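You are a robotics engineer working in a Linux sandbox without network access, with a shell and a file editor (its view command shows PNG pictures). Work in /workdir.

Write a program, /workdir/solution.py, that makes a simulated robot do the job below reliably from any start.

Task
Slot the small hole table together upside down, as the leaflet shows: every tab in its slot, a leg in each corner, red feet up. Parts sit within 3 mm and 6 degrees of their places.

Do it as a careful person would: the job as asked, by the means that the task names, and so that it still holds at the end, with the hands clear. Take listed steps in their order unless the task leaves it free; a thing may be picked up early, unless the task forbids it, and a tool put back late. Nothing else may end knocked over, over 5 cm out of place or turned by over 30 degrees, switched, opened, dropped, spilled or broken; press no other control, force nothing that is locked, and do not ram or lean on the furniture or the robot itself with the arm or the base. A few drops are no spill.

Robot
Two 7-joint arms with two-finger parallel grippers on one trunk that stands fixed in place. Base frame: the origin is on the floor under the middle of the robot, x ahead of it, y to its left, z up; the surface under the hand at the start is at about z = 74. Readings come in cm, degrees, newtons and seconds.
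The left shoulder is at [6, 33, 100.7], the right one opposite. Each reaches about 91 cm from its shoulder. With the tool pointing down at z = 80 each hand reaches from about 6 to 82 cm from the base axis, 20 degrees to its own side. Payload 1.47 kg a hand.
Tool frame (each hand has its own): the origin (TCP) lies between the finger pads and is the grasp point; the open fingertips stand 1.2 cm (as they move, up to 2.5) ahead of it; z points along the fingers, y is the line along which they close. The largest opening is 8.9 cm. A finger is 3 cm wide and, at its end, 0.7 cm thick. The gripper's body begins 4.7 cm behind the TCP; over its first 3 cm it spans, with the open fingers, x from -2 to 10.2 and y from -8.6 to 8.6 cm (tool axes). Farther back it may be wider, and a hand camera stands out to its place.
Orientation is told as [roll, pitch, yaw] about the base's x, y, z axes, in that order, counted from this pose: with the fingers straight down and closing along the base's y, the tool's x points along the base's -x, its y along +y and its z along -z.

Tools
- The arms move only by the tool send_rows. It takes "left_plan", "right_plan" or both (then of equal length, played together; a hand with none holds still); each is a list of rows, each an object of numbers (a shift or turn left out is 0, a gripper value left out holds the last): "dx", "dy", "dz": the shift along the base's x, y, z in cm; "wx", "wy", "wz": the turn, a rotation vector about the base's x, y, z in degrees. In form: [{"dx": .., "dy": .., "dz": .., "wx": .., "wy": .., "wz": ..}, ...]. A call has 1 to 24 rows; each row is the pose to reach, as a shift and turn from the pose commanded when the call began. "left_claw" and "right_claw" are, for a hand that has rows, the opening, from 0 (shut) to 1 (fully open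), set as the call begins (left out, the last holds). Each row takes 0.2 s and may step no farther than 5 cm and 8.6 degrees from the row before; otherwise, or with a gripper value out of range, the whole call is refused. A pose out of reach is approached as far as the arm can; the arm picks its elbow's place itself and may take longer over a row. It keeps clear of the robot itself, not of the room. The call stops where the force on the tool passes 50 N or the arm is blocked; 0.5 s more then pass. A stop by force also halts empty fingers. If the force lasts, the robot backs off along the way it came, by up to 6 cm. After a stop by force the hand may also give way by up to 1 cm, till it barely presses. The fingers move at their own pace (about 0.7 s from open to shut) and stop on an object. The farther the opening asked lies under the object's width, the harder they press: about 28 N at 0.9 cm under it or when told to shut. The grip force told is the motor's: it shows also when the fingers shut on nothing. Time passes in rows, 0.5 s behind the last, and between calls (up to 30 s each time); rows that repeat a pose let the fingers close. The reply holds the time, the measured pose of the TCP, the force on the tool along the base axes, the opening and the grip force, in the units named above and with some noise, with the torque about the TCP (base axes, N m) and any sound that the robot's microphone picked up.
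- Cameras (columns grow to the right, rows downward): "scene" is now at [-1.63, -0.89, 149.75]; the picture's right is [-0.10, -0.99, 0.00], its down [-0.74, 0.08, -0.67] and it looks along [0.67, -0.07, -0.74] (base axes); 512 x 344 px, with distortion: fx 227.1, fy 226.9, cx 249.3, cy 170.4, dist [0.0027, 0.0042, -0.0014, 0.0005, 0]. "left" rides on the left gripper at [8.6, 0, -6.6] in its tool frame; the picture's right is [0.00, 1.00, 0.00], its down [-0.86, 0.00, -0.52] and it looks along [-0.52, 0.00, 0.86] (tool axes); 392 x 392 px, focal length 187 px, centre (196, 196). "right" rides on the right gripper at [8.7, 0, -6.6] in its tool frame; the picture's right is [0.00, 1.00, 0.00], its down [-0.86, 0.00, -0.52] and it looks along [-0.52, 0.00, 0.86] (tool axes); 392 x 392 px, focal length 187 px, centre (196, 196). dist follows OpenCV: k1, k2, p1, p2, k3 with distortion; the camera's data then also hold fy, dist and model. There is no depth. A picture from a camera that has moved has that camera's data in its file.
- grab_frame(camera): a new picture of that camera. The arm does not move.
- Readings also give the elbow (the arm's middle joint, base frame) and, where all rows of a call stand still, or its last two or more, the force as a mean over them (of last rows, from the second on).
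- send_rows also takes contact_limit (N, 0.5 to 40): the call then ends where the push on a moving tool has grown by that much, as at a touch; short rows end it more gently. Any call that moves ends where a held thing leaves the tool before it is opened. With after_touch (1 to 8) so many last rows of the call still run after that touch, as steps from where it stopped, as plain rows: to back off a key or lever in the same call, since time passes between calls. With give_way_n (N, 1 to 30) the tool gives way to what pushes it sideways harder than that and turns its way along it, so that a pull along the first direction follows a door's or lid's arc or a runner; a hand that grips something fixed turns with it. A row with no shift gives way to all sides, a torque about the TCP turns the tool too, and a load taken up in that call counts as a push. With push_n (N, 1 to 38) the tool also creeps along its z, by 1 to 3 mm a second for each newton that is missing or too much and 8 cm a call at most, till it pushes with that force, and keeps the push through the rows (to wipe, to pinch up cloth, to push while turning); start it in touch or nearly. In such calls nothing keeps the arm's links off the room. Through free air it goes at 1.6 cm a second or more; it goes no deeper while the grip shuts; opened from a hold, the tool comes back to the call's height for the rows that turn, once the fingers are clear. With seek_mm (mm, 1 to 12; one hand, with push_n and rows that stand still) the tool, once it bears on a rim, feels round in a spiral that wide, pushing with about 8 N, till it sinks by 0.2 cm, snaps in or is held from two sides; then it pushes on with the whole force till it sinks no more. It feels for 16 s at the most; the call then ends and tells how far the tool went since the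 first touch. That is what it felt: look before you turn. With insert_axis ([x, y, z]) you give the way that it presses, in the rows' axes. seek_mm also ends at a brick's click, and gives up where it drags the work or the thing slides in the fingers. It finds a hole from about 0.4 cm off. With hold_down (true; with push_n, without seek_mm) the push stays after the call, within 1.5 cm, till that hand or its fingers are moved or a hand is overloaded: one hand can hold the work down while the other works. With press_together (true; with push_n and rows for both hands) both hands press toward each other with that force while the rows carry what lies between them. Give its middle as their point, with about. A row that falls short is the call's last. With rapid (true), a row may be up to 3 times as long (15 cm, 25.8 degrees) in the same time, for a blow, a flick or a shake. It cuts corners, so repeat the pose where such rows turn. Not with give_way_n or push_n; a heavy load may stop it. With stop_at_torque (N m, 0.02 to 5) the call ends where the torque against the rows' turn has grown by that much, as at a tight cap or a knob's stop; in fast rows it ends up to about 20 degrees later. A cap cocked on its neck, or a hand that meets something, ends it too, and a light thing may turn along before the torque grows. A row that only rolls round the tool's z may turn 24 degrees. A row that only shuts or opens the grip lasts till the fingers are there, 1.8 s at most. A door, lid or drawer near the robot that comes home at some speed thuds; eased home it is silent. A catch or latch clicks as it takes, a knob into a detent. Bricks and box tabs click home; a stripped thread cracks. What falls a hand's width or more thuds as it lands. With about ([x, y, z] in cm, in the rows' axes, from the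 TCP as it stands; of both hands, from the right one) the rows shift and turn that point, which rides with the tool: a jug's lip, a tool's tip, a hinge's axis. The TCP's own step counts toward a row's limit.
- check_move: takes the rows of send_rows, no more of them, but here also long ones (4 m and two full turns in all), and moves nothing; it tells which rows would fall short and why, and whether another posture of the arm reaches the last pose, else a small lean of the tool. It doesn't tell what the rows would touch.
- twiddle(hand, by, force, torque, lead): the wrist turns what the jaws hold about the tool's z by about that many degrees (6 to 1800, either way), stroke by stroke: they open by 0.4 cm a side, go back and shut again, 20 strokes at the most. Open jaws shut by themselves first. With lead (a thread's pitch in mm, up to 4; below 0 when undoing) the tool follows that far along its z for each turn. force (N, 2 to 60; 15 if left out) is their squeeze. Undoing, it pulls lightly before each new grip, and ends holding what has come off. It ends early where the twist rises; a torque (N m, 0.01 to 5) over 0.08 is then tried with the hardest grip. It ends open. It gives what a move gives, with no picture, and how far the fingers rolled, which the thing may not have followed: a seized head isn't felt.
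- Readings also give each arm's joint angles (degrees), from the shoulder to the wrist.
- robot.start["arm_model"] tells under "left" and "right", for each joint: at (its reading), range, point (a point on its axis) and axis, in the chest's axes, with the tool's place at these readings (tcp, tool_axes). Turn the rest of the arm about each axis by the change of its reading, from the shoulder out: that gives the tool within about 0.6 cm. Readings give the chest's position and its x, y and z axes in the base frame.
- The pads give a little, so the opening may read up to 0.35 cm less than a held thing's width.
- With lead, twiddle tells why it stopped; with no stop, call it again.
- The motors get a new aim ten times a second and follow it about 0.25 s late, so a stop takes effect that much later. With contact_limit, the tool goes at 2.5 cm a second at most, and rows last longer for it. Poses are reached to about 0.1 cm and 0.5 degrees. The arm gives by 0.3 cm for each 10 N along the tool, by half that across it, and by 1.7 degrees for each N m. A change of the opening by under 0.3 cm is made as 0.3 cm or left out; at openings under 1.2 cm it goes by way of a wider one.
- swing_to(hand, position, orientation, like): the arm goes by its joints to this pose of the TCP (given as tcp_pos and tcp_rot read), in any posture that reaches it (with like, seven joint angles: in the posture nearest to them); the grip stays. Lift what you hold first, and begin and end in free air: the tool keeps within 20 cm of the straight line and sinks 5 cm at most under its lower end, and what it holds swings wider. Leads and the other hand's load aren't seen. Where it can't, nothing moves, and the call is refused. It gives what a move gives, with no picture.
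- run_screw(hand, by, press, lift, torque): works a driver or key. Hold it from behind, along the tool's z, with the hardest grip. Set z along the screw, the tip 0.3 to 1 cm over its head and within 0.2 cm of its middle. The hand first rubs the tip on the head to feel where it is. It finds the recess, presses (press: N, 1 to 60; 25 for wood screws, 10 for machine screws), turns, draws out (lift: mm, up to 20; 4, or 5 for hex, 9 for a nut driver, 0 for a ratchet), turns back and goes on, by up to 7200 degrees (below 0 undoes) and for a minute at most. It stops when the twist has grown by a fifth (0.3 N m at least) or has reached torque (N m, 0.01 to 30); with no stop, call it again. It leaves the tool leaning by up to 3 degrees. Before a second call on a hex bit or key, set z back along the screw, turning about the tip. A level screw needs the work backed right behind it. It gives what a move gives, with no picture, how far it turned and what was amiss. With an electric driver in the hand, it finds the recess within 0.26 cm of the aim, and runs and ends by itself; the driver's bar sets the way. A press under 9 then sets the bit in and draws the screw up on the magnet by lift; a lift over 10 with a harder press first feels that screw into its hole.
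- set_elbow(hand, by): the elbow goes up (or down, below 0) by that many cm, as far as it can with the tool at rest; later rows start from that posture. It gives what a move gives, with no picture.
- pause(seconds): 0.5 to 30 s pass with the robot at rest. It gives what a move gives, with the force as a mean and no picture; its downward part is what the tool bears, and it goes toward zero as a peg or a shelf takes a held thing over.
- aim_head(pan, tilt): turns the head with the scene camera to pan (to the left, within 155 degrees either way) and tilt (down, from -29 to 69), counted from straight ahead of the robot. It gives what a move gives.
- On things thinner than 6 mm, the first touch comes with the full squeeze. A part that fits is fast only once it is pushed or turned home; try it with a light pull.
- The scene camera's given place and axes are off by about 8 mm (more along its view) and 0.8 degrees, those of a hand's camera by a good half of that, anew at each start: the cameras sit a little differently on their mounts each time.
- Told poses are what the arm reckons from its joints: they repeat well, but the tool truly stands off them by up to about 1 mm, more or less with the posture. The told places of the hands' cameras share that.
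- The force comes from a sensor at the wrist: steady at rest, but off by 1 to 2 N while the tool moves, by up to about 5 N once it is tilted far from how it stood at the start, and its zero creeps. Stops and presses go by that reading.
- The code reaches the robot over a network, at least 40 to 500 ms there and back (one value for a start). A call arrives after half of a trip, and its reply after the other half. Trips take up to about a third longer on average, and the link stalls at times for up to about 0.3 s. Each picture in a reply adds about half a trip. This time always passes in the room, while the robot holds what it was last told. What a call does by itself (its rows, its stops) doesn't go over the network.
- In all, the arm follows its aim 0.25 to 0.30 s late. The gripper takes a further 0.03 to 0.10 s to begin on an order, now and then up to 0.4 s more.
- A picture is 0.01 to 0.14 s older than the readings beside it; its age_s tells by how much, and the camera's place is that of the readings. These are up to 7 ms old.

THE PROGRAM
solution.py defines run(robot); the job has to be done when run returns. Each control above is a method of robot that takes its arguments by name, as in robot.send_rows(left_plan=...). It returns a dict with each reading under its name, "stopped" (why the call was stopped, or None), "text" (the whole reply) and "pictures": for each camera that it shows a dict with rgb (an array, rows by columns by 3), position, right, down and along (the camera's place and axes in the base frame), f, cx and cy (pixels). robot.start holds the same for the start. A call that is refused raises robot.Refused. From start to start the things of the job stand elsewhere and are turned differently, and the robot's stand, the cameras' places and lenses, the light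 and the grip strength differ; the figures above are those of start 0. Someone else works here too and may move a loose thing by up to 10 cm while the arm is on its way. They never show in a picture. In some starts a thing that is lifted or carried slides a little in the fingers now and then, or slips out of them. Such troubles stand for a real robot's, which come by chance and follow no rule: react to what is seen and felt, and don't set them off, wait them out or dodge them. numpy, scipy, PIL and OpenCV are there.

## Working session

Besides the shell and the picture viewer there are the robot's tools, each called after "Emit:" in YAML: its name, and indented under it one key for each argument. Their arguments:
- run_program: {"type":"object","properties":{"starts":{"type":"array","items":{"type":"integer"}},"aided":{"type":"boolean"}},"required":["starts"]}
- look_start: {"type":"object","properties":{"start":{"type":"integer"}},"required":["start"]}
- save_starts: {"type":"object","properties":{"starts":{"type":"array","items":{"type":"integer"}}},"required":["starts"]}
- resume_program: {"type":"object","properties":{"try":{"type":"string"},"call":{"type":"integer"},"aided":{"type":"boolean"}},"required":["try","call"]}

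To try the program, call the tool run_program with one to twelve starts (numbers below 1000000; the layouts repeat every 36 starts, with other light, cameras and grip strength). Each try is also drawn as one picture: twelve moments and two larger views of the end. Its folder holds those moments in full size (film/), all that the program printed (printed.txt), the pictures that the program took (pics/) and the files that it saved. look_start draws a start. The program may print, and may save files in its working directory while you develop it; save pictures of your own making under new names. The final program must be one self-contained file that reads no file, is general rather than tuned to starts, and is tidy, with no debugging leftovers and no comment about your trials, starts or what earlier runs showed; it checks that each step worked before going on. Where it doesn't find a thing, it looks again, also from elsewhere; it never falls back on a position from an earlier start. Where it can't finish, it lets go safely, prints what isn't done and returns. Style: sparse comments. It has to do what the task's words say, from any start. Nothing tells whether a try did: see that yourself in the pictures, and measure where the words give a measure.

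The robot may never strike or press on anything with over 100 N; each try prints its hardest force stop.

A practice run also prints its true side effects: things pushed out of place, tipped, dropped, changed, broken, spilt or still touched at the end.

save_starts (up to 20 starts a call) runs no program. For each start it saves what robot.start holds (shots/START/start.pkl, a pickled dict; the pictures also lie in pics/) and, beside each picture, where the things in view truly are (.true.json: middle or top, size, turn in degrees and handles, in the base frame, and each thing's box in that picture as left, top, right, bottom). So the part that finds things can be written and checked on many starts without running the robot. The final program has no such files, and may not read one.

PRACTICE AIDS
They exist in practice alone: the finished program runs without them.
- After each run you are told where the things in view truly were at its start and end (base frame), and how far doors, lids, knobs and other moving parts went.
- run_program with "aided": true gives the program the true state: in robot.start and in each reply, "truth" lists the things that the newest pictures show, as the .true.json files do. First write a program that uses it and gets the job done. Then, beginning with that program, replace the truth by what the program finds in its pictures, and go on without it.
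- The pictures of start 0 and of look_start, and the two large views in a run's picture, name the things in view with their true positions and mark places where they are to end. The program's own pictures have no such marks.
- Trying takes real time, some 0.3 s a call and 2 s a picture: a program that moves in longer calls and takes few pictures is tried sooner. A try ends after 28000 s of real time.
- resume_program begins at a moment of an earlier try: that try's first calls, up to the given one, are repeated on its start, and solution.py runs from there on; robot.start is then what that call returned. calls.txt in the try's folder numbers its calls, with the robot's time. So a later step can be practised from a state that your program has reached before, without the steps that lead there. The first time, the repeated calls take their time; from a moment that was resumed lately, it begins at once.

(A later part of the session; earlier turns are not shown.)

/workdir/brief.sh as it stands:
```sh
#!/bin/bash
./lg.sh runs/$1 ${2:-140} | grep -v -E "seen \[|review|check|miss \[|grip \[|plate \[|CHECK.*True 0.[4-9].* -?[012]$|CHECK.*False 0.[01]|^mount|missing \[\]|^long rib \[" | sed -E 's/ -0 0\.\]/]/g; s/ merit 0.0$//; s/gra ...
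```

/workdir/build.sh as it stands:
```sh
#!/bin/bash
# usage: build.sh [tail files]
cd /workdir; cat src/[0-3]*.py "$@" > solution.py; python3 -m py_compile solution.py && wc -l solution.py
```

```bash
cd /workdir && cat src/30_scene.py src/25_grasps.py
```

```text
# ---------------------------------------------------------------- what stands where

TABLE_TOP = box(frame(z=TABLE), (20, 130), (-120, 120), (-5, 0))

Shove = collections.namedtuple('Shove', 'merit part hand poses motion path blocking')
Failure = collections.namedtuple('Failure', 'hand pose reach')


class Scene:
    """What is known of the kit and the table, and the plans that follow from it."""

    def __init__(self, hands):
        self.hands = hands
        self.plate = None
        self.fitted = []
        self.loose = []
        self.missing = []
        self.crooked = []
        self.walls = []
        self.slots = []
        self.failed = []
        self.furniture = [TABLE_TOP]
        self.area = self.room = None

    def assembly(self):
        return [self.plate] + [seat.on(self.plate.pose) for seat in self.fitted]

    def parts(self):
        return (self.assembly() if self.plate else []) + self.loose

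    def obstacles(self, *but):
        return [part.box for part in self.parts()
                if not any(part.kind == other.kind and distance(part.pose, other.pose) < 0.8 for other in but)]

    def rack_boxes(self):
        boxes = []
        for slot in self.slots:
            bar, foot = 6 if 'long' in slot.kind else 7.75, shifted(slot.pose, z=-RACK_TOP)
            boxes += [box(foot, (x - 0.6, x + 0.6), (-1.7, 1.7), (0, 2.3)) for x in (-bar, bar)]
            boxes.append(box(foot, (-bar, bar), (-1.7, 1.7), (0, 0.5)))
        return boxes

    def loose_legs(self, but=None):
        return [part for part in self.loose if part.kind == 'leg' and part.upright and part is not but]

    def open_seats(self, kind):
        return [seat for seat in SEATS if seat.kind == kind and seat not in self.fitted]

    def due(self):
        """The kind of part that the leaflet's present step takes."""
        return next((kind for kind in STEPS if self.open_seats(kind)), None)

    def astray(self, part):
        over_plate = box(self.plate.pose, *((-half, half) for half in PLATE_HALF), (0, 15))
        return not part.upright or clearance([part.box], [over_plate]) < 0

    def map_table(self, views):
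        """Maps the bare table, and takes what stands behind the plate for a wall."""
        self.area = Area.around(self.plate.pose, 50, 0.5)
        self.room = self.area.bare_table(views, self.obstacles() + self.rack_boxes())
        x, y = self.plate.pose[:2, 3]
        for side in np.arange(y - 20, y + 21, 4):
            ahead = np.c_[np.arange(x + 14, x + 46), np.full(32, side)]
            for foot in ahead[~self.on_table(ahead)][:1]:
                self.walls.append(box(frame(*foot, TABLE, tilt=15), (1, 6), (-2, 2), (0, 25)))
        self.furniture = [TABLE_TOP] + self.rack_boxes() + self.walls

    def on_table(self, points):
        filled = cv2.morphologyEx((self.room > 0).astype(np.float32), cv2.MORPH_CLOSE, np.ones((11, 11)))
        return self.area.value(filled, points) > 0.5

    def room_for(self, part, hand_pose, grasp):
        """The standing parts in the way of the hand as it grips at that pose, or None if something else is."""
        half, tip = grasp.opening / 2, -fingertip(grasp.opening)
        shape = [*gripper_boxes(grasp.opening), box(frame(), (-1.5, 1.5), (-half, half), (tip, tip + 7))]
        gripper = carried(hand_pose, shape)

        def meets(boxes, gap):
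            return clearance(gripper, boxes) < gap or (
                by_edges(grasp) and clearance(carried(hand_pose @ frame(z=-0.5), shape), boxes) < -0.05)

        others = [other for other in self.loose if distance(other.pose, part.pose) > 0.01]
        movable = [other for other in others if other.upright and (other.kind == 'leg' or not part.upright)]
        fallen = [other for other in others if not other.upright]
        if (clearance(gripper, [TABLE_TOP]) < 0.2 or meets([other.box for other in fallen], -0.5)
                or meets(self.obstacles(part, *movable, *fallen) + self.furniture[1:], 0.2)):
            return None
        return [other for other in movable
                if distance(other.pose, hand_pose) < 35 and meets([other.box], 0.6 if other.kind == 'leg' else 0.2)]

    def setbacks(self, hand, pose):
        """How often a hand has failed at about that pose."""
        return sum(failure.hand is hand and distance(pose, failure.pose) < failure.reach
                   and np.linalg.norm(turn_between(pose, failure.pose)) < 10 + 3 * failure.reach
                   for failure in self.failed)

    def ways_to_hold(self, part, grasps=None):
        """Plans, as yet without an end, for taking a part; the best come first."""
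        ways = []
        grasps = fitting_grasps(part.kind) if grasps is None else grasps
        for pose, grasp in itertools.product(alike(part.kind, part.pose), grasps):
            at = pose @ grasp.pose
            eases = {hand: hand.ease(at) for hand in self.hands}
            blocking = self.room_for(part, at, grasp) if max(eases.values()) > -np.inf else None
            for hand, ease in eases.items():
                if blocking is not None and ease > -np.inf:
                    merit = ease - grasp.cost - 3 * (len(blocking) + self.setbacks(hand, at))
                    ways.append(Plan(merit, part, hand, pose, grasp, None, blocking))
        return sorted(ways, key=lambda way: -way.merit)

    def best_plan(self, ways, target, check_room=True):
        """The best of the ways that also bring the part to target, or None."""
        plans = [way._replace(merit=way.merit + way.hand.ease(end @ way.grasp.hold), end=end)
                 for way in ways for end in alike(way.part.kind, target)]
        best = None
        for plan in sorted(plans, key=lambda plan: -plan.merit):
            if plan.merit <= (best.merit if best else -np.inf):
                break
            at = plan.end @ plan.grasp.hold
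            blocking = self.room_for(plan.part, at, plan.grasp) if check_room else []
            if blocking is not None:
                merit = plan.merit - 3 * (len(blocking) + self.setbacks(plan.hand, at))
                if best is None or merit > best.merit:
                    best = plan._replace(merit=merit, blocking=plan.blocking + blocking)
        return best

    def pairing(self, ways, seats, plate_pose, check_room=True):
        """Shares out parts, given by their ways to hold, among seats: a merit, and seats with plans."""
        plans = [[self.best_plan(options, plate_pose @ seat.pose, check_room) for seat in seats] for options in ways]
        merits = np.array([[max(plan.merit, NO_PLAN + 1) if plan else NO_PLAN for plan in row] for row in plans])
        pairs = list(zip(*linear_sum_assignment(merits, maximize=True)))
        return sum(merits[pair] for pair in pairs), [(seats[j], plans[i][j]) for i, j in pairs]

    def corridor(self, goal):
        """The plate's boxes on its way to a goal."""
        shift = (goal - self.plate.pose)[:2, 3]
        return [Part('plate', shifted(self.plate.pose, *share * shift)).box for share in np.linspace(0.2, 1, 5)]

    def drawing_effort(self, goal):
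        """What it takes to draw the plate to a goal; infinite where it can't go."""
        corridor, legs = self.corridor(goal), self.loose_legs()
        fixed = self.rack_boxes() + [part.box for part in self.loose if part not in legs]
        inner = [(i * (PLATE_HALF[0] - 2), j * (PLATE_HALF[1] - 2), 0) for i in (-1, 0, 1) for j in (-1, 0, 1)]
        if (min(self.area.value(self.room, apply(step, inner)).min() for step in corridor) < 1
                or clearance(corridor, fixed) < min(0.6, clearance([self.plate.box], fixed) - 0.05)):
            return np.inf
        return 0.15 * distance(goal, self.plate.pose) + sum(clearance(corridor, [leg.box]) < 2 for leg in legs)

    def place_away_from(self, part):
        """Where to draw the plate so that it leaves room at a part beside it, or None."""
        goals = [shifted(self.plate.pose, *far * frame(yaw=turn)[:2, 0]) for far in (3, 5) for turn in range(0, 360, 30)]
        goals = [goal for goal in goals if clearance([Part('plate', goal).box], [part.box]) > 2.2]
        goal = min(goals, key=self.drawing_effort, default=None)
        return goal if goals and self.drawing_effort(goal) < np.inf else None

    def working_place(self):
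        """Where the plate should lie for the arms to reach all its open seats."""
        ways = {kind: [self.ways_to_hold(part) for part in self.loose if part.kind == kind] for kind in STRIPS}
        leg_holds = [[pose @ grasp.hold for pose in alike('leg', seat.pose) for grasp in fitting_grasps('leg')[::2]]
                     for seat in self.open_seats('leg')]

        def merit(pose):
            if not any(ways.values()):
                return sum(max([NO_PLAN] + [hand.ease(pose @ hold) for hand in self.hands for hold in holds])
                           for holds in leg_holds)
            return sum(self.pairing(options, self.open_seats(kind), pose, False)[0]
                       for kind, options in ways.items() if options)

        best, best_merit = self.plate.pose, merit(self.plate.pose) + 3
        for x, y in itertools.product(range(-24, 7, 2), np.arange(-12, 12.1, 1.5)):
            goal = shifted(self.plate.pose, x, y)
            effort = self.drawing_effort(goal) if best_merit < 0 else np.inf
            if -effort > best_merit and merit(goal) - effort > best_merit:
                best, best_merit = goal, merit(goal) - effort
        return best

    def free_spots(self, part, roll, keep_clear):
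        """Poses, with their merits, in which a part so rolled rests on the bare table."""
        shape = Part(part.kind, frame(roll=roll)).box
        reach = np.abs(shape[:3, :3]) @ shape[3, :3]
        resting = frame(*(0, 0, TABLE + reach[2]) - shape[:3, 3], roll=roll)
        corners = [(i * max(reach[0] - 2, 0), j * max(reach[1] - 2, 0), 0) for i in (-1, 0, 1) for j in (-1, 1)]
        others = self.obstacles(part) + self.furniture[1:] + list(keep_clear)
        points = self.area.points[::4, ::4][self.room[::4, ::4] > 4]
        spots = []
        for point, yaw in itertools.product(points, range(0, 360 if roll else 90 if part.kind == 'leg' else 180, 45)):
            place = frame(*point, 0, yaw)
            bare = self.area.value(self.room, apply(place, corners)).min()
            gap = clearance([Part(part.kind, place @ resting).box], others) if bare > 4 else 0
            if gap > 1.5:
                tight = (bare < 5) + (gap < 2.5)
                merit = min(gap, 7) + min(bare, 8) / 2 - 3 * tight - np.linalg.norm(point - part.centre[:2]) / 12
                spots.append((merit, place @ resting))
        return sorted(spots, key=lambda spot: -spot[0])

    def prospect(self, part, pose):
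        """How well a part could be dealt with from another pose."""
        resting, part.pose = part.pose, pose
        if part.upright:
            plans = [self.pairing([self.ways_to_hold(part)], self.open_seats(part.kind), self.plate.pose)[1][0][1]]
        elif part.kind == 'leg':
            plans = self.ways_to_hold(part, [grasp for grasp in rescue_grasps('leg') if grasp.pose[2, 2] > 0.6])
        else:
            plans = self.ways_to_hold(Part(part.kind, pose @ frame(roll=90 - angles(pose)[2] % 180)), edge_grasps(part.kind))
        part.pose = resting
        return plans[0].merit if plans and plans[0] else -np.inf

    def parking_plan(self, ways, roll=0, keep_clear=(), look_ahead=True):
        """A plan to set a part on the bare table, standing or rolled onto its side, or None."""
        ways = [way for way in ways if not way.blocking
                and any((end @ way.grasp.hold)[2, 2] > 0.2 for end in alike(way.part.kind, frame(roll=roll)))][:40]
        best, best_merit = None, -np.inf
        for merit, pose in self.free_spots(ways[0].part, roll, keep_clear)[:1500] if ways else ():
            if merit + ways[0].merit <= best_merit:
                break
            plan = self.best_plan(ways, pose)
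            if plan is None or plan.blocking:
                continue
            merit += plan.merit
            if look_ahead and merit > best_merit:
                merit += self.prospect(plan.part, pose)
            if merit > best_merit:
                best, best_merit = plan, merit
        return best

    def clearing_plan(self, part, keep_clear):
        """A plan to park a standing part that is in the way, or None."""
        grasps = fitting_grasps(part.kind) + (pinches() if part.kind in STRIPS else [])
        return self.parking_plan(self.ways_to_hold(part, grasps), 0, keep_clear, look_ahead=part.kind in STRIPS)

    def shove_plan(self, part, chance):
        """The best push that brings a part into the open, or None."""
        legs, fingers = self.loose_legs(part), gripper_boxes(0)
        others = self.obstacles(part, *legs) + self.furniture[1:]
        long_half = part.box[:3, :3] @ (part.box[3, :3] * (part.box[3, :3] > 5))
        grasps = cheapest(edge_grasps(part.kind), 24) + cheapest(rescue_grasps(part.kind), 24)

        def margins(motion):
            bare = self.area.value(self.room, apply(motion, part.centre + np.outer((0, -0.8, 0.8), long_half)))
            return np.minimum([clearance([part.on(motion).box], others), *bare], (0.6, 4, 1, 1))

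        def gain(motion):
            resting, part.pose = part.pose, motion @ part.pose
            merit = max([NO_PLAN - 4] + [way.merit for way in self.ways_to_hold(part, grasps)])
            merit += min(clearance([part.box], others), 3)
            part.pose = resting
            return merit + margins(motion)[1] + 2 * chance.random()

        least, shoves = margins(frame()) - (0.3, 0.6, 0.6, 0.6), []
        for contact, motions in pushes(part):
            motions = list(itertools.takewhile(lambda motion: (margins(motion) > least).all(), motions))
            gains = {count: gain(motions[count]) - count / 16 for count in (3, 6, 12, 20, 30) if count < len(motions)}
            for pose, cost in pushing_poses(part, contact) if gains else ():
                poses = [pose] + [motion @ shifted(pose, *0.5 * contact[:2, 0]) for motion in motions]
                for count in gains:
                    path = np.vstack([carried(pose, fingers) for pose in poses[:count + 2:2]])
                    if clearance(path, others) < 0.1:
                        break
                    path = np.vstack([path, [part.on(motion).box for motion in motions[1:count + 1]]])
                    blocking = [leg for leg in legs if clearance(path, [leg.box]) < 0.6]
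                    for hand in self.hands:
                        merit = gains[count] + min(hand.ease(pose), hand.ease(poses[count + 1])) - cost
                        merit -= 2 * len(blocking) + 3 * self.setbacks(hand, pose)
                        shoves.append(Shove(merit, part, hand, poses[:count + 2], motions[count], path, blocking))
        return max((shove for shove in shoves if shove.merit > -np.inf), key=lambda shove: shove.merit, default=None)

    def handover_plan(self, way):
        """A plan by which the other hand takes a strip, held by its edges in that way, by its faces; or None."""
        kind, giver = way.part.kind, way.hand
        taker = next(hand for hand in self.hands if hand is not giver)
        fingers = gripper_boxes(way.grasp.opening)
        takings = []
        for turn, x, tilt in itertools.product((0, 180), np.arange(-7, 7.1, 0.5), (0, 15, 30)):
            hold = frame(x, 0, -0.6, tilt=tilt)
            grasp = Grasp(hold, hold, STRIP_THICK, 2.2, abs(x) / 2 + abs(tilt - 15) / 30)
            if clearance(carried(frame(yaw=turn) @ hold, gripper_boxes(2.2)), carried(way.grasp.hold, fingers)) > 1.3:
                takings.append((turn, grasp))
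        takings = sorted(takings, key=lambda taking: taking[1].cost)[:12]
        obstacles, best = self.obstacles(way.part) + self.furniture, None
        for x, y, z, yaw, roll in itertools.product((44, 52), (0, -8, 8), (12, 20), range(0, 360, 15), (-45, 45)):
            pose = frame(x, y, TABLE + z, yaw, roll=roll)
            giving = pose @ way.grasp.hold
            ease = giver.ease(giving) - z / 20 - abs(y) / 20
            for turn, grasp in takings if ease > -np.inf else ():
                taking = pose @ frame(yaw=turn) @ grasp.hold
                apart = giver.outward * (giving - taking)[1, 2]
                merit = ease + taker.ease(taking) - grasp.cost + 2 * apart
                if apart > 0.6 and merit > (best.merit if best else -np.inf) and clearance(
                        np.vstack([carried(giving, fingers), carried(taking, fingers)]), obstacles) > 2:
                    best = Plan(merit, Part(kind, pose), taker, pose @ frame(yaw=turn), grasp, None, [])
        return best


# ---------------------------------------------------------------- grasps

# The hand's pose on a part before and after the fingers close.
Grasp = collections.namedtuple('Grasp', 'pose hold width opening cost')
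Plan = collections.namedtuple('Plan', 'merit part hand start grasp end blocking')
NO_PLAN = -8


def alike(kind, pose):
    """The poses in which a part looks the same."""
    return [pose @ frame(yaw=yaw) for yaw in range(0, 360, 90 if kind == 'leg' else 180)]


def nearest_alike(kind, pose, to):
    return min(alike(kind, pose), key=lambda other: np.linalg.norm(turn_between(other, to)))


def present_hold(hand):
    return Plan(0, hand.load(), hand, hand.load().pose, hand.grasp, None, [])


def swept(plan):
    """The gripper's boxes at the start of a plan and at its end."""
    poses = [plan.start @ plan.grasp.pose] + ([] if plan.end is None else [plan.end @ plan.grasp.hold])
    return np.vstack([carried(pose, gripper_boxes(plan.grasp.opening)) for pose in poses])


def cheapest(grasps, count):
    return sorted(grasps, key=lambda grasp: grasp.cost)[:count]


def way_out(hand_pose):
    """The steepest direction in which the fingers slide off what lies between them."""
    up = (0, 0, 1) - hand_pose[2, 1] * hand_pose[:3, 1]
    return up / np.linalg.norm(up)


def fitting_grasps(kind):
    """Grasps from above on a part that stands upright."""
    if kind == 'leg':
        holds = [(frame(max(0, tilt - 45) / 15, 0, -1.4, tilt=tilt), abs(tilt - 15) / 15) for tilt in (15, 0, 30, 45, 60)]
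        return [Grasp(hold, hold, LEG_SIDE, 6.5, cost) for hold, cost in holds]
    holds = [(frame(x, 0, -0.6, tilt=tilt), abs(tilt - 25) / 12 + abs(x) / 2)
             for tilt, x in ((25, 0), (35, 0), (15, -1.5), (45, 0), (35, 2), (45, 2), (25, -2), (45, 4))]
    return [Grasp(hold, hold, STRIP_THICK, 2.2, cost) for hold, cost in holds]


def rescue_grasps(kind):
    """Grasps at either end of a part that may lie anyhow. A twisted one turns it as the fingers close."""
    found = []
    if kind == 'leg':
        styles = ((0, 6), (0, 4.8), (-25, 7.2), (25, 7.2))
        for tilt, depth, (twist, opening) in itertools.product((-60, -45, -30, 0, 25, 50, 75), (3, 1.4), styles):
            hold = frame(0.9 * np.sign(tilt), 0, -depth, tilt=tilt)
            cost = abs(twist) / 12 + (depth < 2) + 1.5 * (opening < 5) + abs(tilt) / 60
            found.append(Grasp(frame(yaw=twist) @ hold, hold, LEG_SIDE, opening, cost))
    else:
        styles = ((0.6, 25, 2.2), (0.6, 0, 2.2), (0.6, 45, 2.2), (0.6, 10, 1.3), (-1.3, 0, 2.2))
        for x, (depth, tilt, opening), twist in itertools.product(np.arange(-7.5, 7.6, 1.5), styles, (0, -25, 25)):
            pad, hand = frame(x, 0, -1), frame(z=1 - depth, tilt=tilt)
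            cost = abs(x) / 2.5 + abs(twist) / 15 + 2 * (depth < 0) + (opening < 2) + abs(tilt - 15) / 30
            found.append(Grasp(pad @ frame(roll=twist) @ hand, pad @ hand, STRIP_THICK, opening + abs(twist) / 20, cost))
    flip = frame(z=-(LEG_BODY + FOOT if kind == 'leg' else STRIP_BODY), roll=180)
    return found + [grasp._replace(pose=flip @ grasp.pose, hold=flip @ grasp.hold) for grasp in found]


def pinches():
    """Grasps on just the top edge of an upright strip, against which something may lean."""
    holds = [(frame(x, 0, fingertip(0) - depth), 2 + abs(x) / 2 + depth) for x in (0, -2, 2) for depth in (0.5, 0.9)]
    return [Grasp(hold, hold, STRIP_THICK, 1.6, cost) for hold, cost in holds]


def edge_grasps(kind):
    """Grasps across a strip that lies about flat, with the fingertips just short of its lower edge."""
    if kind == 'leg':
        return []
    _, tab, half, *_ = STRIPS[kind]
    found = []
    for x, tilt, twist, yaw in itertools.product(np.arange(-6, 6.1, 1.5), (0, 15, -15, 30), (0, -12, 12, -25, 25), (0, 180)):
        overlap = half + 1.5 - abs(abs(x) - tab)
        breadth = STRIP_BODY + TAB * (overlap > 0)
        width, drop = np.abs(frame(roll=twist)[1:3, 1:3]) @ (breadth, STRIP_THICK / 2)
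        across = frame(x, 0, -breadth / 2, roll=90 + twist) @ frame(z=0.6 - drop / 2, yaw=yaw)
        hold = across @ frame(tilt / 25, tilt=tilt) @ frame(-1.5 * np.sign(tilt), 0, fingertip(width + 1.3))
        cost = x ** 2 * (10 + abs(tilt)) / 100 + abs(tilt) / 8 + abs(twist) / 12 + 2 * (-0.4 < overlap < 0.6)
        found.append(Grasp(hold, hold, width, width + 1.3, cost))
    return found


def pushes(part):
    """Ways to push a lying part: the place of contact, with x along the push, and the part's motion at each half cm."""
    axes = frame(*part.centre[:2], 0, lie(part))
    length, breadth, _ = np.abs(axes[:3, :3].T @ part.box[:3, :3]) @ part.box[3, :3]
    for turn, share in [(0, 0), (180, 0), *itertools.product((90, 270), (0, 0.5, -0.5, 0.95, -0.95))]:
        course, travel = axes @ frame(yaw=turn), np.arange(0, 15.1, 0.5)
        if share:
            pivot = course @ frame(-breadth, -np.sign(share) * length)
            turns = -np.degrees(travel / (length * (share + np.sign(share))))
            motions = [pivot @ frame(yaw=yaw) @ inverse(pivot) for yaw in turns if abs(yaw) < 50]
        else:
            motions = [frame(*far * course[:2, 0]) for far in travel]
        yield course @ frame(-(breadth if turn % 180 else length), share * length), motions


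def pushing_poses(part, contact):
    """Poses, with their costs, in which the closed fingertips stand half a cm behind a part."""
    fingers, found = gripper_boxes(0)[4:], []
    for height, turn, tilt in itertools.product((0, PLATE_THICK, 2.4, 5.2), range(0, 360, 90), (0, 25)):
        pose = contact @ frame(-4, 0, TABLE + height + 0.15, turn, tilt) @ frame(-1.5 * (tilt > 0), 0, fingertip(0))
        for _ in range(4):
            pose = shifted(pose, *contact[:2, 0] * (clearance(carried(pose, fingers), [part.box]) - 0.5))
        if clearance(carried(shifted(pose, *contact[:2, 0] * 1.2, 0.15), fingers), [part.box]) < 0:
            found.append((pose, height / 4 + tilt / 50 + (turn % 180 == 0)))
    return found


def lie(part):
    """The heading of a part's length."""
    x, y = part.pose[:2, 2 if part.kind == 'leg' else 0]
    return np.degrees(np.arctan2(y, x))


def straightening_grasps():
    holds = [frame(x, 0, 1, tilt=tilt) for x in (0, -2, 2) for tilt in (25, 15, 45)]
    return [Grasp(hold, hold, STRIP_THICK, 3.2, index / 10) for index, hold in enumerate(holds)]


def by_edges(grasp):
    return abs(grasp.hold[2, 1]) > 0.5
```

```bash
cd /workdir && cat src/00_head.py src/20_arm.py
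```

```text
"""Slots the small hole table together upside down: ribs, aprons, then legs.

Lengths are in cm, angles in degrees. Poses are 4x4 matrices in the base frame.
A hand's frame has z toward the wrist and x away from its camera; a part's
frame lies in the middle of its top, with z up and x along its length.
"""
import collections
import contextlib
import itertools

import cv2
import numpy as np
from scipy import fft
from scipy.ndimage import map_coordinates
from scipy.optimize import linear_sum_assignment
from scipy.spatial.transform import Rotation

TABLE = 74.0
PLATE_HALF = (12.8, 10.3)
PLATE_THICK = 0.6
PLATE_TOP = TABLE + PLATE_THICK
STRIP_THICK, STRIP_BODY, TAB = 0.4, 4.5, 0.5
RACK_TOP = 5.4
LEG_SIDE, LEG_BODY, FOOT_RADIUS, FOOT = 4.0, 10.4, 1.6, 0.6

# Half length, tab middle and half length, hole radius and middles, notch middle and edge.
STRIPS = {
    'long rib': (11.75, 4.0, 1.2, 1.18, (-4, 0, 4), 7.5, 'top'),
    'cross rib': (9.25, 2.4, 1.0, 1.18, (0,), 5.0, 'bottom'),
    'long apron': (12.2, 8.2, 1.2, 0.78, (-10, -5, 0, 5, 10), None, None),
    'short apron': (9.25, 5.6, 1.0, 0.78, (-7.5, -2.5, 2.5, 7.5), None, None),
}

# The leaflet's steps in order: each part's places on the plate as x, y, yaw.
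STEPS = {
    'long rib': [(0, 5.0, 0), (0, -5.0, 0)],
    'cross rib': [(7.5, 0, 90), (-7.5, 0, 90)],
    'long apron': [(0, 9.52, 0), (0, -9.52, 0)],
    'short apron': [(12.02, 0, 90), (-12.02, 0, 90)],
    'leg': [(x, y, 0) for x in (9.76, -9.76) for y in (7.26, -7.26)],
}


# ---------------------------------------------------------------- geometry

def frame(x=0.0, y=0.0, z=0.0, yaw=0.0, tilt=0.0, roll=0.0):
    (ca, cb, cc), (sa, sb, sc) = (f(np.radians([yaw, tilt, roll])) for f in (np.cos, np.sin))
    return np.array([[ca * cb, ca * sb * sc - sa * cc, ca * sb * cc + sa * sc, x],
                     [sa * cb, sa * sb * sc + ca * cc, sa * sb * cc - ca * sc, y],
                     [-sb, cb * sc, cb * cc, z],
                     [0, 0, 0, 1]])


def angles(pose):
    """Yaw, tilt and roll, as frame takes them."""
    return np.degrees([np.arctan2(pose[1, 0], pose[0, 0]), -np.arcsin(np.clip(pose[2, 0], -1, 1)),
                       np.arctan2(pose[2, 1], pose[2, 2])])


def heading(pose):
    return angles(pose)[0]


def wrap(angle, period=360):
    return (angle + period / 2) % period - period / 2


def inverse(pose):
    out = np.eye(4)
    out[:3, :3] = pose[:3, :3].T
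    out[:3, 3] = -pose[:3, 3] @ pose[:3, :3]
    return out


def apply(pose, points):
    return np.asarray(points, float) @ pose[:3, :3].T + pose[:3, 3]


def shifted(pose, x=0.0, y=0.0, z=0.0):
    return frame(x, y, z) @ pose


def at_least(pose, height):
    return shifted(pose, z=max(0, height - pose[2, 3]))


def turn_between(a, b):
    """Rotation vector, about the base's axes, that takes pose a to pose b."""
    return Rotation.from_matrix(b[:3, :3] @ a[:3, :3].T).as_rotvec(degrees=True)


def distance(a, b):
    return np.linalg.norm(a[:3, 3] - b[:3, 3])


def box(pose, xs, ys, zs):
    """A box as its centre's pose, with its half sizes in the last row."""
    low, high = np.sort([xs, ys, zs]).T
    out = pose @ frame(*(low + high) / 2)
    out[3, :3] = (high - low) / 2
    return out


def grown(b, margin):
    out = b.copy()
    out[3, :3] += margin
    return out


def carried(pose, boxes):
    """Boxes given in the frame of pose, in the base frame."""
    out = np.array(boxes, float)
    out[:, :3] = pose[:3, :3] @ out[:, :3]
    out[:, :3, 3] += pose[:3, 3]
    return out


def clearance(first, second):
    """Least gap between two sets of boxes, by separating axes; below 0 where they overlap."""
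    if not len(first) or not len(second):
        return np.inf
    a, b = (np.array(side, float) for side in (first, second))
    # Pairs whose upright bounding boxes lie far apart need no closer look.
    extent_a, extent_b = ((np.abs(side[:, :3, :3]) @ side[:, 3, :3, None])[..., 0] for side in (a, b))
    rough = (np.abs(a[:, None, :3, 3] - b[:, :3, 3]) - extent_a[:, None] - extent_b).max(2)
    i, j = np.nonzero(rough <= max(3, rough.min()))
    a, b = a[i], b[j]
    sides_a, sides_b = (side[:, :3, :3].transpose(0, 2, 1) for side in (a, b))
    crossed = np.cross(sides_a[:, :, None], sides_b[:, None]).reshape(-1, 9, 3)
    axes = np.concatenate([sides_a, sides_b, crossed], 1)
    length = np.linalg.norm(axes, axis=2)
    gaps = np.abs(axes @ (a - b)[:, :3, 3:])
    for side in (a, b):
        gaps -= np.abs(axes @ side[:, :3, :3]) @ side[:, 3, :3, None]
    return np.where(length > 1e-3, gaps[..., 0] / np.maximum(length, 1e-3), -np.inf).max(1).min()


def hidden(eye, points, boxes):
    """Which points have a box between them and the eye."""
    out = np.zeros(len(points), bool)
    for b in boxes:
        start = (eye - b[:3, 3]) @ b[:3, :3]
        ray = (points - eye) @ b[:3, :3] + 1e-9
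        near, far = (-b[3, :3] - start) / ray, (b[3, :3] - start) / ray
        enter, leave = np.minimum(near, far).max(1), np.maximum(near, far).min(1)
        out |= (enter < leave) & (enter < 0.995) & (enter > 0)
    return out


# ---------------------------------------------------------------- shapes

def line(a, b, spacing=0.6):
    """Samples along a flat outline that has its material on the left: x, y and direction."""
    a, b = np.array(a, float), np.array(b, float)
    length = np.linalg.norm(b - a)
    count = max(1, round(length / spacing) - 1)
    share = np.arange(1, count + 1)[:, None] / (count + 1)
    return np.c_[a + share * (b - a), np.tile((b - a) / length, (count, 1))]


def path(*corners):
    return np.vstack([line(a, b) for a, b in zip(corners, corners[1:])])


def rectangle(x, y, half_x, half_y, hole=False):
    corners = [(x + i * half_x, y + j * half_y) for i, j in ((-1, -1), (1, -1), (1, 1), (-1, 1), (-1, -1))]
    return path(*corners[::-1 if hole else 1])


def circle(x, y, radius, hole=False, count=12):
    angle = np.arange(count) * 2 * np.pi / count
    sense = -1 if hole else 1
    return np.c_[x + radius * np.cos(angle), y + radius * np.sin(angle),
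                 -sense * np.sin(angle), sense * np.cos(angle)]


def extrude(outline, face, depth, shown=(1, 0, 1)):
    """Edge samples of an outline on a face: point, direction, the normals of face and wall, the
    wall's depth, and whether the edge shows when the eye sees the face, the wall, or both."""
    count = len(outline)
    flat = np.zeros((count, 1))
    along = np.c_[outline[:, 2:], flat] @ face[:3, :3].T
    normal = np.tile(face[:3, 2], (count, 1))
    return np.c_[apply(face, np.c_[outline[:, :2], flat]), along, normal, np.cross(along, normal),
                 flat + depth, flat, flat + shown]


def plate_edges():
    cuts = [circle(x, y, 0.78, True) for x in (-10, -5, 0, 5, 10) for y in (-7.5, -2.5, 2.5, 7.5)]
    for kind, (_, tab, half, *_) in STRIPS.items():
        for (x, y, yaw), side in itertools.product(STEPS[kind], (-tab, tab)):
            cuts.append(rectangle(x, side, 0.23, half, True) if yaw else rectangle(side, y, half, 0.23, True))
    return extrude(np.vstack(cuts + [rectangle(0, 0, *PLATE_HALF)]), frame(), PLATE_THICK)


def strip_edges(kind):
    end, tab, half, radius, holes, notch, edge = STRIPS[kind]
    low, middle, gap = -STRIP_BODY, -STRIP_BODY / 2, 0.25
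    top, bottom = [(end, 0), (0, 0)], [(0, low), (tab - half, low), (tab - half, low - TAB),
                                       (tab + half, low - TAB), (tab + half, low), (end, low)]
    if edge == 'top':
        top[1:1] = [(notch + gap, 0), (notch + gap, middle), (notch - gap, middle), (notch - gap, 0)]
    if edge == 'bottom':
        bottom[-1:-1] = [(notch - gap, low), (notch - gap, middle), (notch + gap, middle), (notch + gap, low)]
    right = path(*bottom, *top)
    outline = np.vstack([right, right * [-1, 1, 1, -1]])
    cuts = np.vstack([circle(x, middle, radius, True) for x in holes])
    faces = [frame(yaw=yaw) @ frame(y=-STRIP_THICK / 2, roll=90) for yaw in (0, 180)]
    ends = np.vstack([line((x, -np.sign(x) * 0.2), (x, np.sign(x) * 0.2), 0.1) for x in (end, -end)])
    return np.vstack([extrude(ends, frame(), 0)] + [extrude(cuts, face, STRIP_THICK) for face in faces]
                     + [extrude(outline, face, STRIP_THICK, (1, 1, 1)) for face in faces])


def leg_edges():
    half, contour = LEG_SIDE / 2 - 0.085, (1, 1, 0)
    side = path((-half, -LEG_BODY), (half, -LEG_BODY), (half, 0), (-half, 0))
    faces = [frame(yaw=yaw) @ frame(y=-half, z=-FOOT, roll=90) for yaw in (0, 90, 180, 270)]
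    foot = circle(0, 0, FOOT_RADIUS, count=20)
    return np.vstack([extrude(foot, frame(z=-0.1), 0, (1, 0, 0)), extrude(foot, frame(z=-FOOT), 0, (0, 1, 1))]
                     + [extrude(side, face, LEG_SIDE, contour) for face in faces])


EDGES = {'plate': plate_edges(), 'leg': leg_edges(), **{kind: strip_edges(kind) for kind in STRIPS}}


class Part:
    def __init__(self, kind, pose):
        self.kind, self.pose = kind, pose

    @property
    def box(self):
        if self.kind == 'plate':
            (x, y), depth = PLATE_HALF, PLATE_THICK
        elif self.kind == 'leg':
            x, y, depth = LEG_SIDE / 2, LEG_SIDE / 2, LEG_BODY + FOOT
        else:
            x, y, depth = STRIPS[self.kind][0], STRIP_THICK / 2, STRIP_BODY + TAB
        return box(self.pose, (-x, x), (-y, y), (-depth, 0))

    @property
    def centre(self):
        return self.box[:3, 3]

    @property
    def upright(self):
        return self.pose[2, 2] > 0.98 and abs(self.pose[2, 0]) < 0.02

    def on(self, base):
        """The part in the frame in which base, its own frame so far, is given."""
        return Part(self.kind, base @ self.pose)


SEATS = [Part(kind, frame(x, y, LEG_BODY + FOOT if kind == 'leg' else STRIP_BODY, yaw))
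         for kind, places in STEPS.items() for x, y, yaw in places]


def fingertip(opening):
    return np.interp(opening, (0, 4.3, 7.3, 8.9), (2.44, 2.2, 1.75, 1.23))


def gripper_boxes(opening):
    half, tip, here = opening / 2, -fingertip(opening), frame()
    wide = 6 + 0.3 * opening
    camera = box(here, (-10.2, -3.8), (-4.5, 4.5), (4.7, 9))
    boxes = [camera, box(here, (-2.2, 2.2), (-wide, wide), (4.7, 9)), box(here, (-3.8, 0), (-6, 6), (5.2, 9)),
             box(here, (-4.5, 4.5), (-6.5, 6.5), (8, 30))]
    finger = (0.9, 0, 1.2), (1.2, 1.2, 4), (1.8, 4, 5.3), (2.6, 5.3, 7.2)
    for side, (thick, start, end) in itertools.product((-1, 1), finger):
        boxes.append(box(here, (-1.5, 1.5), (side * half, side * (half + thick)), (tip + start, tip + end)))
    return np.array(boxes)


# ---------------------------------------------------------------- arms

ROW_KEYS = ('dx', 'dy', 'dz', 'wx', 'wy', 'wz')
FULL_OPENING = 8.9
ARM_LENGTH, WRIST_BACK, WRIST_ASIDE = 64.9, 24.7, 7.6
CAMERA = frame(-8.6, 0, 6.6)


class Trouble(Exception):
    """A step that can't be done as things stand."""


class OutOfReach(Trouble):
    """The arm stopped short without meeting anything."""


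class Slipped(Trouble):
    def __init__(self, part):
        super().__init__(f'a {part.kind} slipped out of the fingers')
        self.part = part


class Hand:
    def __init__(self, robot, side):
        self.robot, self.side = robot, side
        self.outward = 1 if side == 'left' else -1
        model = robot.start['arm_model'][side]
        self.pivots = np.add(robot.start['chest position'], model['point'])
        self.axes = model['axis'] / np.linalg.norm(model['axis'], axis=1, keepdims=True)
        self.limits = np.transpose(model['range'])
        self.shoulder = self.pivots[0]
        self.home = frame(*self.shoulder[:2] + (32, 15 * self.outward), TABLE + 38, 180 + 20 * self.outward)
        self.mount = np.zeros(6)
        self.held = self.grasp = None
        self.read(robot.start)
        self.aim, self.first_pose, self.first_joints = self.pose, self.pose, self.joints

    def read(self, reply):
        roll, tilt, yaw = reply[self.side + '_tcp_rot']
        self.pose = frame(*reply[self.side + '_tcp_pos'], yaw, tilt, roll)
        self.force = np.array(reply[self.side + '_contact_force'])
        self.torque = np.array(reply[self.side + '_torque'])  # dev
        self.width = reply[self.side + '_grip_width']
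        self.joints = np.array(reply[self.side + '_joint angles'])
        self.stopped = reply['stopped']
        if self.held and self.width < self.grasp.width / 2:
            part, self.held, self.aim = self.load(), None, self.pose
            raise Slipped(part)

    def bearing(self, pose):
        x, y, _ = apply(pose, (0, 0, WRIST_BACK)) - self.shoulder
        return np.degrees(np.arctan2(y, x))

    def reserve(self, pose):
        """How far inside its reach the arm is at a pose; below 0 outside, or where the wrist would wind up."""
        x, y, z = apply(inverse(pose), self.shoulder) - (0, 0, WRIST_BACK)
        stretch = np.hypot(z, np.hypot(x, y) - WRIST_ASIDE)
        winding = abs(wrap(heading(pose) - self.bearing(pose) - 180))
        return min(ARM_LENGTH - stretch, stretch - 22, (125 - winding) / 3)

    def ease(self, pose):
        """0 where the hand works freely at and above a pose, less near its limits."""
        if pose[2, 2] < 0.2:
            return -np.inf
        reserve = min(self.reserve(pose), self.reserve(shifted(pose, z=7)), pose[1, 3] * self.outward + 30)
        return min(reserve - 5, 0) / 1.5 if reserve > 1 else -np.inf

    def forward(self, joints):
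        """The hand's pose at these joint angles, and how it shifts and turns with each of them."""
        turns = Rotation.from_rotvec(self.axes * (joints - self.first_joints)[:, None], degrees=True).as_matrix()
        link, lines = frame(), []
        for pivot, axis, turn in zip(self.pivots, self.axes, turns):
            lines.append((apply(link, pivot), link[:3, :3] @ axis))
            link = link @ np.block([[turn, (pivot - turn @ pivot)[:, None]], [0, 0, 0, 1]])
        pose, (pivots, axes) = link @ self.first_pose, np.swapaxes(lines, 0, 1)
        return pose, np.c_[np.radians(np.cross(axes, pose[:3, 3] - pivots)), axes].T

    def posture(self, pose):
        """Joint angles, with the elbow up and short of their limits, that reach a pose; or None."""
        for wrist in ((-25, 60, 0), (0, 110, 100), (0, 110, -100)):
            joints = usual = np.array([-self.outward * self.bearing(pose) - 20, 30, 35, 100, *wrist])
            for step in range(30):
                reached, slopes = self.forward(joints)
                miss = np.r_[(pose - reached)[:3, 3], turn_between(reached, pose)]
                if step > 8 and np.abs(miss).max() < 0.3:
                    return joints
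                drift = 0.2 * (usual - joints) * (np.arange(7) < 3) * (step < 6)
                change = drift + slopes.T @ np.linalg.solve(slopes @ slopes.T + 0.002 * np.eye(6), miss - slopes @ drift)
                joints = np.clip(joints + change / max(1, np.abs(change).max() / 30), *self.limits + [[8], [-8]])
        return None

    def cramped(self):
        """Whether the wrist has flipped over or a joint is near its limit."""
        return self.joints[5] < 0 or np.abs(self.limits - self.joints).min() < 15

    def way(self, start, goal, step=4.5, turn=8):
        """Poses from start to goal; the hand turns the way round that doesn't wind up its wrist."""
        ends = np.array([np.r_[pose[:3, 3], angles(pose)] for pose in (start, goal)])
        if np.linalg.norm(turn_between(start, goal)) > 30:
            for end, pose in zip(ends, (start, goal)):
                end[3] = self.bearing(pose) + (end[3] - self.bearing(pose)) % 360
        else:
            ends[1, 3:] = ends[0, 3:] + wrap(ends[1, 3:] - ends[0, 3:])
        for count in itertools.count(max(1, int(np.ceil(distance(start, goal) / step)))):
            poses = [frame(*values) for values in np.linspace(*ends, count + 1)]
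            if all(np.linalg.norm(turn_between(*pair)) <= turn for pair in zip(poses, poses[1:])):
                return poses[1:]

    def play(self, poses, opening=None, **options):
        """Goes through poses, counted from the last aim. Returns whether it got through."""
        if opening is not None and not self.held:
            options[self.side + '_claw'] = min(1.0, opening / FULL_OPENING)
        for first in range(0, len(poses), 24):
            rows = [np.r_[(pose - self.aim)[:3, 3], turn_between(self.aim, pose)] for pose in poses[first:first + 24]]
            options[self.side + '_plan'] = [dict(zip(ROW_KEYS, row.tolist())) for row in rows]
            self.read(self.robot.send_rows(**options))
            self.aim = self.pose if self.stopped else poses[first + len(rows) - 1]
            if self.stopped:
                return False
        return True

    def move(self, *goals, step=4.5, opening=None, **options):
        """Goes along straight lines, starting in free air."""
        self.aim = self.pose
        ends = (self.aim,) + goals
        poses = [pose for start, end in zip(ends, goals) for pose in self.way(start, end, step) + [end]]
        # The motors take whole steps of 1 mm and half a degree.
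        last = frame(*self.aim[:3, 3] + np.round((poses[-1] - self.aim)[:3, 3], 1))
        turn = np.round(2 * turn_between(self.aim, poses[-1])) / 2
        last[:3, :3] = Rotation.from_rotvec(turn, degrees=True).as_matrix() @ self.aim[:3, :3]
        return self.play(poses[:-2] + [last, last], opening, **options)

    def at(self, pose, slack=1):
        return distance(self.pose, pose) < 0.4 * slack and np.linalg.norm(turn_between(self.pose, pose)) < 2 * slack

    def swing(self, goal, obstacles):
        """Goes by the joints into a good posture. Where that is refused, rows first lead the arm part of the way."""
        posture = self.posture(goal)
        for _ in range(0 if posture is None else 6):
            try:
                self.read(self.robot.swing_to(hand=self.side, position=goal[:3, 3].tolist(),
                                              orientation=angles(goal)[::-1].tolist(), like=posture.tolist()))
                self.aim = self.pose
                return
            except self.robot.Refused:
                postures = np.linspace(self.joints, posture, int(np.abs(posture - self.joints).sum() / 9) + 2)
                poses = [self.forward(joints)[0] for joints in postures[4:21:4]]
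                log('   STAGES', len(postures), self.joints, posture, [round(clearance(self.boxes(pose), obstacles)) for pose in poses])
                if not poses or min(clearance(self.boxes(pose), obstacles) for pose in poses) < 3:
                    break
                self.move(*poses)
        raise OutOfReach('the arm could not unwind')

    def grip(self, opening):
        self.play([self.aim], opening)

    def rest(self, seconds=0.5):
        self.read(self.robot.pause(seconds=seconds))

    def load(self):
        """The held part in the base frame."""
        return self.held.on(self.pose)

    def boxes(self, pose=None):
        """The gripper and its load, with room for the load to slide down in the fingers."""
        pose = self.pose if pose is None else pose
        boxes = list(carried(pose, gripper_boxes(self.width)))
        for sag in (0, 1 if self.held.kind == 'leg' else 3) if self.held else ():
            boxes += list(carried(shifted(pose, z=-sag), [self.held.box]))
        return boxes

    def look(self):
        picture = self.robot.grab_frame(camera=self.side)['pictures'][self.side]
        return View(picture, self.mount, carried(self.pose, gripper_boxes(self.width)[1:]))

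    def viewpoint(self, target, yaw, tilt, away):
        """A pose from which the camera sees target, moved toward or away from the shoulder as far as needed."""
        pose = frame(*target, yaw, tilt) @ frame(tilt=-25) @ frame(z=away) @ frame(tilt=25) @ inverse(CAMERA)
        inward = (self.shoulder - pose[:3, 3])[:2]
        for step in sorted(range(-14, 40), key=abs):
            moved = shifted(pose, *step * inward / np.linalg.norm(inward))
            if self.reserve(moved) > 2:
                return moved
        return None
```

```bash
cd /workdir && ./build.sh devtail.py && cat b2.sh
```

```text
2201 solution.py
#!/bin/bash
./brief.sh $1 $2 | sed -E 's/[0-9]+:take (long rib|cross rib|long apron|short apron|leg) (left|right) \[[^]]*\]( grasp \[[^]]*\])?( merit -?[0-9]+)? ?\| FITTED [a-z ]+\|/./g; s/ PLATE SEARCHED \[[^]]*\]\|/PS|/g; s/array\(//g; s/, 0, [01]\)//g'
```

Emit:
run_program:
  starts: [1020,1011,1025,1016]

```text
start 1020: the program ran to its end; ended at 959 s after 616 calls; force stops 0; side effects: none; picture: runs/040_start1020/film.png
truly, at the start (base frame, cm): slotted hole plate middle [65.1, 2.5, 74.3], turned -92.0 degrees; long rib middle [62.0, 32.6, 76.9], turned 0.0 degrees; long apron middle [62.0, 29.2, 76.9], turned 0.0 degrees; long rib middle [62.0, 25.8, 76.9], turned 0.0 degrees; long apron middle [62.0, 22.4, 76.9], turned 0.0 degrees; cross rib middle [62.0, -13.4, 76.9], turned 0.0 degrees; short apron middle [62.0, -16.8, 76.9], turned 0.0 degrees; cross rib middle [62.0, -20.2, 76.9], turned 0.0 degrees; short apron middle [62.0, -23.6, 76.9], turned 0.0 degrees; square tube leg middle [45.2, -13.6, 79.5], turned 123.0 degrees; square tube leg middle [59.0, -30.0, 79.5], turned 106.0 degrees; square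 tube leg middle [49.7, 4.8, 79.5], turned 76.0 degrees; square tube leg middle [44.9, -2.3, 79.5], turned -29.0 degrees; pipe flange middle [60.4, -52.0, 74.9], turned -90.0 degrees; stop peg middle [68.6, -52.5, 77.5], turned -90.0 degrees; leaflet middle [89.4, -5.1, 87.3], turned -85.0 degrees
truly, at the end (base frame, cm): slotted hole plate middle [65.1, 2.5, 74.3], turned -92.0 degrees; long rib middle [60.1, 2.8, 76.6], turned -92.0 degrees; long apron middle [74.6, 2.1, 76.6], turned -92.0 degrees; long rib middle [70.1, 2.4, 76.6], turned -93.0 degrees; long apron middle [55.5, 2.9, 76.6], turned 88.0 degrees; cross rib middle [65.4, 10.0, 76.6], turned -2.0 degrees; short apron middle [65.5, 14.5, 76.6], turned -2.0 degrees; cross rib middle [64.7, -5.0, 76.6], turned -2.0 degrees; short apron middle [64.6, -9.5, 76.6], turned -2.0 degrees; square tube leg middle [58.2, 12.6, 80.1], turned 178.0 degrees; square tube leg middle [71.9, -7.5, 80.1], turned 178.0 degrees; square tube leg middle [57.4, -6.9, 80.1], turned 88.0 degrees; square tube leg middle [72.7, 12.0, 80.1], turned 88.0 degrees; blue hose middle [48.5, 54.6, 74.5]; knurled nut middle [52.6, -53.0, 74.8], turned -90.0 degrees; knurled nut middle [52.6, -60.0, 74.8], turned -90.0 degrees
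The table is assembled.

start 1011: the program ran to its end; ended at 962 s after 572 calls; force stops 0; side effects: none; picture: runs/040_start1011/film.png
truly, at the start (base frame, cm): slotted hole plate middle [61.8, 2.0, 74.3], turned -178.0 degrees; long rib middle [62.0, 32.6, 76.9], turned 0.0 degrees; long apron middle [62.0, 29.2, 76.9], turned 0.0 degrees; long rib middle [62.0, 25.8, 76.9], turned 0.0 degrees; long apron middle [62.0, 22.4, 76.9], turned 0.0 degrees; cross rib middle [62.0, -13.4, 76.9], turned 0.0 degrees; short apron middle [62.0, -16.8, 76.9], turned 0.0 degrees; cross rib middle [62.0, -20.2, 76.9], turned 0.0 degrees; short apron middle [62.0, -23.6, 76.9], turned 0.0 degrees; square tube leg middle [59.9, -29.2, 79.5], turned 135.0 degrees; square tube leg middle [41.7, -29.6, 79.5], turned 104.0 degrees; square tube leg middle [47.3, -13.4, 79.5], turned 7.0 degrees; square tube leg middle [43.9, -22.8, 79.5], turned 7.0 degrees; pipe flange middle [60.4, -52.0, 74.9], turned -90.0 degrees; stop peg middle [68.6, -52.5, 77.5], turned -90.0 degrees; knurled nut middle [52.6, -53.0, 74.8], turned -90.0 degrees
truly, at the end (base frame, cm): slotted hole plate middle [61.0, 1.9, 74.3], turned -180.0 degrees; long rib middle [61.0, -3.1, 76.6], turned 0.0 degrees; long apron middle [61.3, 12.2, 76.5], turned 0.0 degrees; long rib middle [61.0, 6.9, 76.6], turned 0.0 degrees; long apron middle [61.0, 11.4, 76.6], turned 0.0 degrees; cross rib middle [68.5, 1.9, 76.6], turned -90.0 degrees; short apron middle [62.0, -16.8, 76.9], turned 0.0 degrees; cross rib middle [53.5, 1.9, 76.6], turned 90.0 degrees; short apron middle [62.0, -23.6, 76.9], turned 0.0 degrees; square tube leg middle [69.8, -31.9, 79.5], turned 135.0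 degrees; square tube leg middle [41.7, -29.6, 79.5], turned 104.0 degrees; square tube leg middle [47.3, -13.4, 79.5], turned 7.0 degrees; square tube leg middle [43.9, -22.8, 79.5], turned 7.0 degrees; blue hose middle [48.5, 54.5, 74.5]; knurled nut middle [52.6, -53.0, 74.8], turned -90.0 degrees; knurled nut middle [52.6, -60.0, 74.8], turned -90.0 degrees
Setback: a long apron slipped out of the fingers
Setback: the long apron was no longer there
Setback: the fingers missed the long apron
Setback: the fingers missed the long apron
Setback: the fingers missed the long apron
Setback: the fingers missed the long apron
Not done: 1 x long apron, 2 x short apron, 4 x leg (dev: repeated the fingers missed the long apron).

start 1025: the program ran to its end; ended at 1127 s after 628 calls; force stops 0; side effects: none; picture: runs/040_start1025/film.png
truly, at the start (base frame, cm): slotted hole plate middle [67.8, 10.8, 74.3], turned -1.0 degrees; long rib middle [67.0, 37.6, 76.9], turned 0.0 degrees; long apron middle [67.0, 34.2, 76.9], turned 0.0 degrees; long rib middle [67.0, 30.8, 76.9], turned 0.0 degrees; long apron middle [67.0, 27.4, 76.9], turned 0.0 degrees; cross rib middle [67.0, -8.4, 76.9], turned 0.0 degrees; short apron middle [67.0, -11.8, 76.9], turned 0.0 degrees; cross rib middle [67.0, -15.2, 76.9], turned 0.0 degrees; short apron middle [67.0, -18.6, 76.9], turned 0.0 degrees; square tube leg middle [90.3, -21.5, 79.5], turned -76.0 degrees; square tube leg middle [64.0, -24.7, 79.5], turned -50.0 degrees; square tube leg middle [50.6, -16.6, 79.5], turned -81.0 degrees; square tube leg middle [50.4, -8.4, 79.5], turned -142.0 degrees; blue plug middle [64.7, 54.3, 74.8], turned -90.0 degrees; blue hose middle [53.5, 59.6, 74.5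]
truly, at the end (base frame, cm): slotted hole plate middle [62.1, 12.1, 74.3], turned -2.0 degrees; long rib middle [61.9, 7.1, 76.6], turned -2.0 degrees; long apron middle [62.6, 21.6, 76.6], turned -2.0 degrees; long rib middle [62.3, 17.0, 76.6], turned -2.0 degrees; long apron middle [61.7, 2.6, 76.6], turned -3.0 degrees; cross rib middle [69.6, 11.7, 76.6], turned -92.0 degrees; short apron middle [74.1, 11.6, 76.6], turned -92.0 degrees; cross rib middle [54.6, 12.4, 76.6], turned 88.0 degrees; short apron middle [50.1, 12.6, 76.6], turned 87.0 degrees; square tube leg middle [52.2, 5.2, 80.1], turned -92.0 degrees; square tube leg middle [52.7, 19.7, 80.1], turned 88.0 degrees; square tube leg middle [72.1, 18.9, 80.1], turned -3.0 degrees; square tube leg middle [71.5, 4.4, 80.1], turned -3.0 degrees; knurled nut middle [57.6, -48.0, 74.8], turned -90.0 degrees; blue hose middle [53.5, 59.6, 74.5]; knurled nut middle [57.6, -55.0, 74.8], turned -90.0 degrees
Setback: the hand could not get to where it was going
Setback: the hand could not get to where it was going
Setback: the hand could not get to where it was going
The table is assembled.

start 1016: the program ran to its end; ended at 750 s after 532 calls; force stops 0; side effects: none; picture: runs/040_start1016/film.png
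truly, at the start (base frame, cm): slotted hole plate middle [65.7, 0.1, 74.3], turned -7.0 degrees; long rib middle [67.0, 27.6, 76.9], turned 0.0 degrees; long apron middle [67.0, 24.2, 76.9], turned 0.0 degrees; long rib middle [67.0, 20.8, 76.9], turned 0.0 degrees; long apron middle [67.0, 17.4, 76.9], turned 0.0 degrees; cross rib middle [67.0, -18.4, 76.9], turned 0.0 degrees; short apron middle [67.0, -21.8, 76.9], turned 0.0 degrees; cross rib middle [67.0, -25.2, 76.9], turned 0.0 degrees; short apron middle [67.0, -28.6, 76.9], turned 0.0 degrees; square tube leg middle [80.8, -34.7, 79.5], turned -110.0 degrees; square tube leg middle [53.6, -21.7, 79.5], turned 172.0 degrees; square tube leg middle [48.1, 22.0, 79.5], turned 141.0 degrees; square tube leg middle [52.5, -36.0, 79.5], turned -109.0 degrees
truly, at the end (base frame, cm): slotted hole plate middle [61.9, -2.6, 74.3], turned -7.0 degrees; long rib middle [61.3, -7.5, 76.6], turned -7.0 degrees; long apron middle [63.1, 6.9, 76.6], turned -7.0 degrees; long rib middle [62.5, 2.4, 76.6], turned -7.0 degrees; long apron middle [60.8, -12.0, 76.6], turned -7.0 degrees; cross rib middle [54.5, -1.6, 76.6], turned 83.0 degrees; short apron middle [73.9, -3.9, 76.6], turned 83.0 degrees; cross rib middle [69.4, -3.4, 76.6], turned 83.0 degrees; short apron middle [50.0, -1.1, 76.6], turned 83.0 degrees; square tube leg middle [72.5, 3.6, 80.1], turned -97.0 degrees; square tube leg middle [51.3, -8.6, 80.1], turned 174.0 degrees; square tube leg middle [70.8, -11.0, 80.1], turned 83.0 degrees; square tube leg middle [53.1, 5.8, 80.1], turned -97.0 degrees; blue hose middle [53.5, 49.6, 74.5]; knurled nut middle [57.6, -58.0, 74.8], turned -90.0 degrees
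The table is assembled.
```

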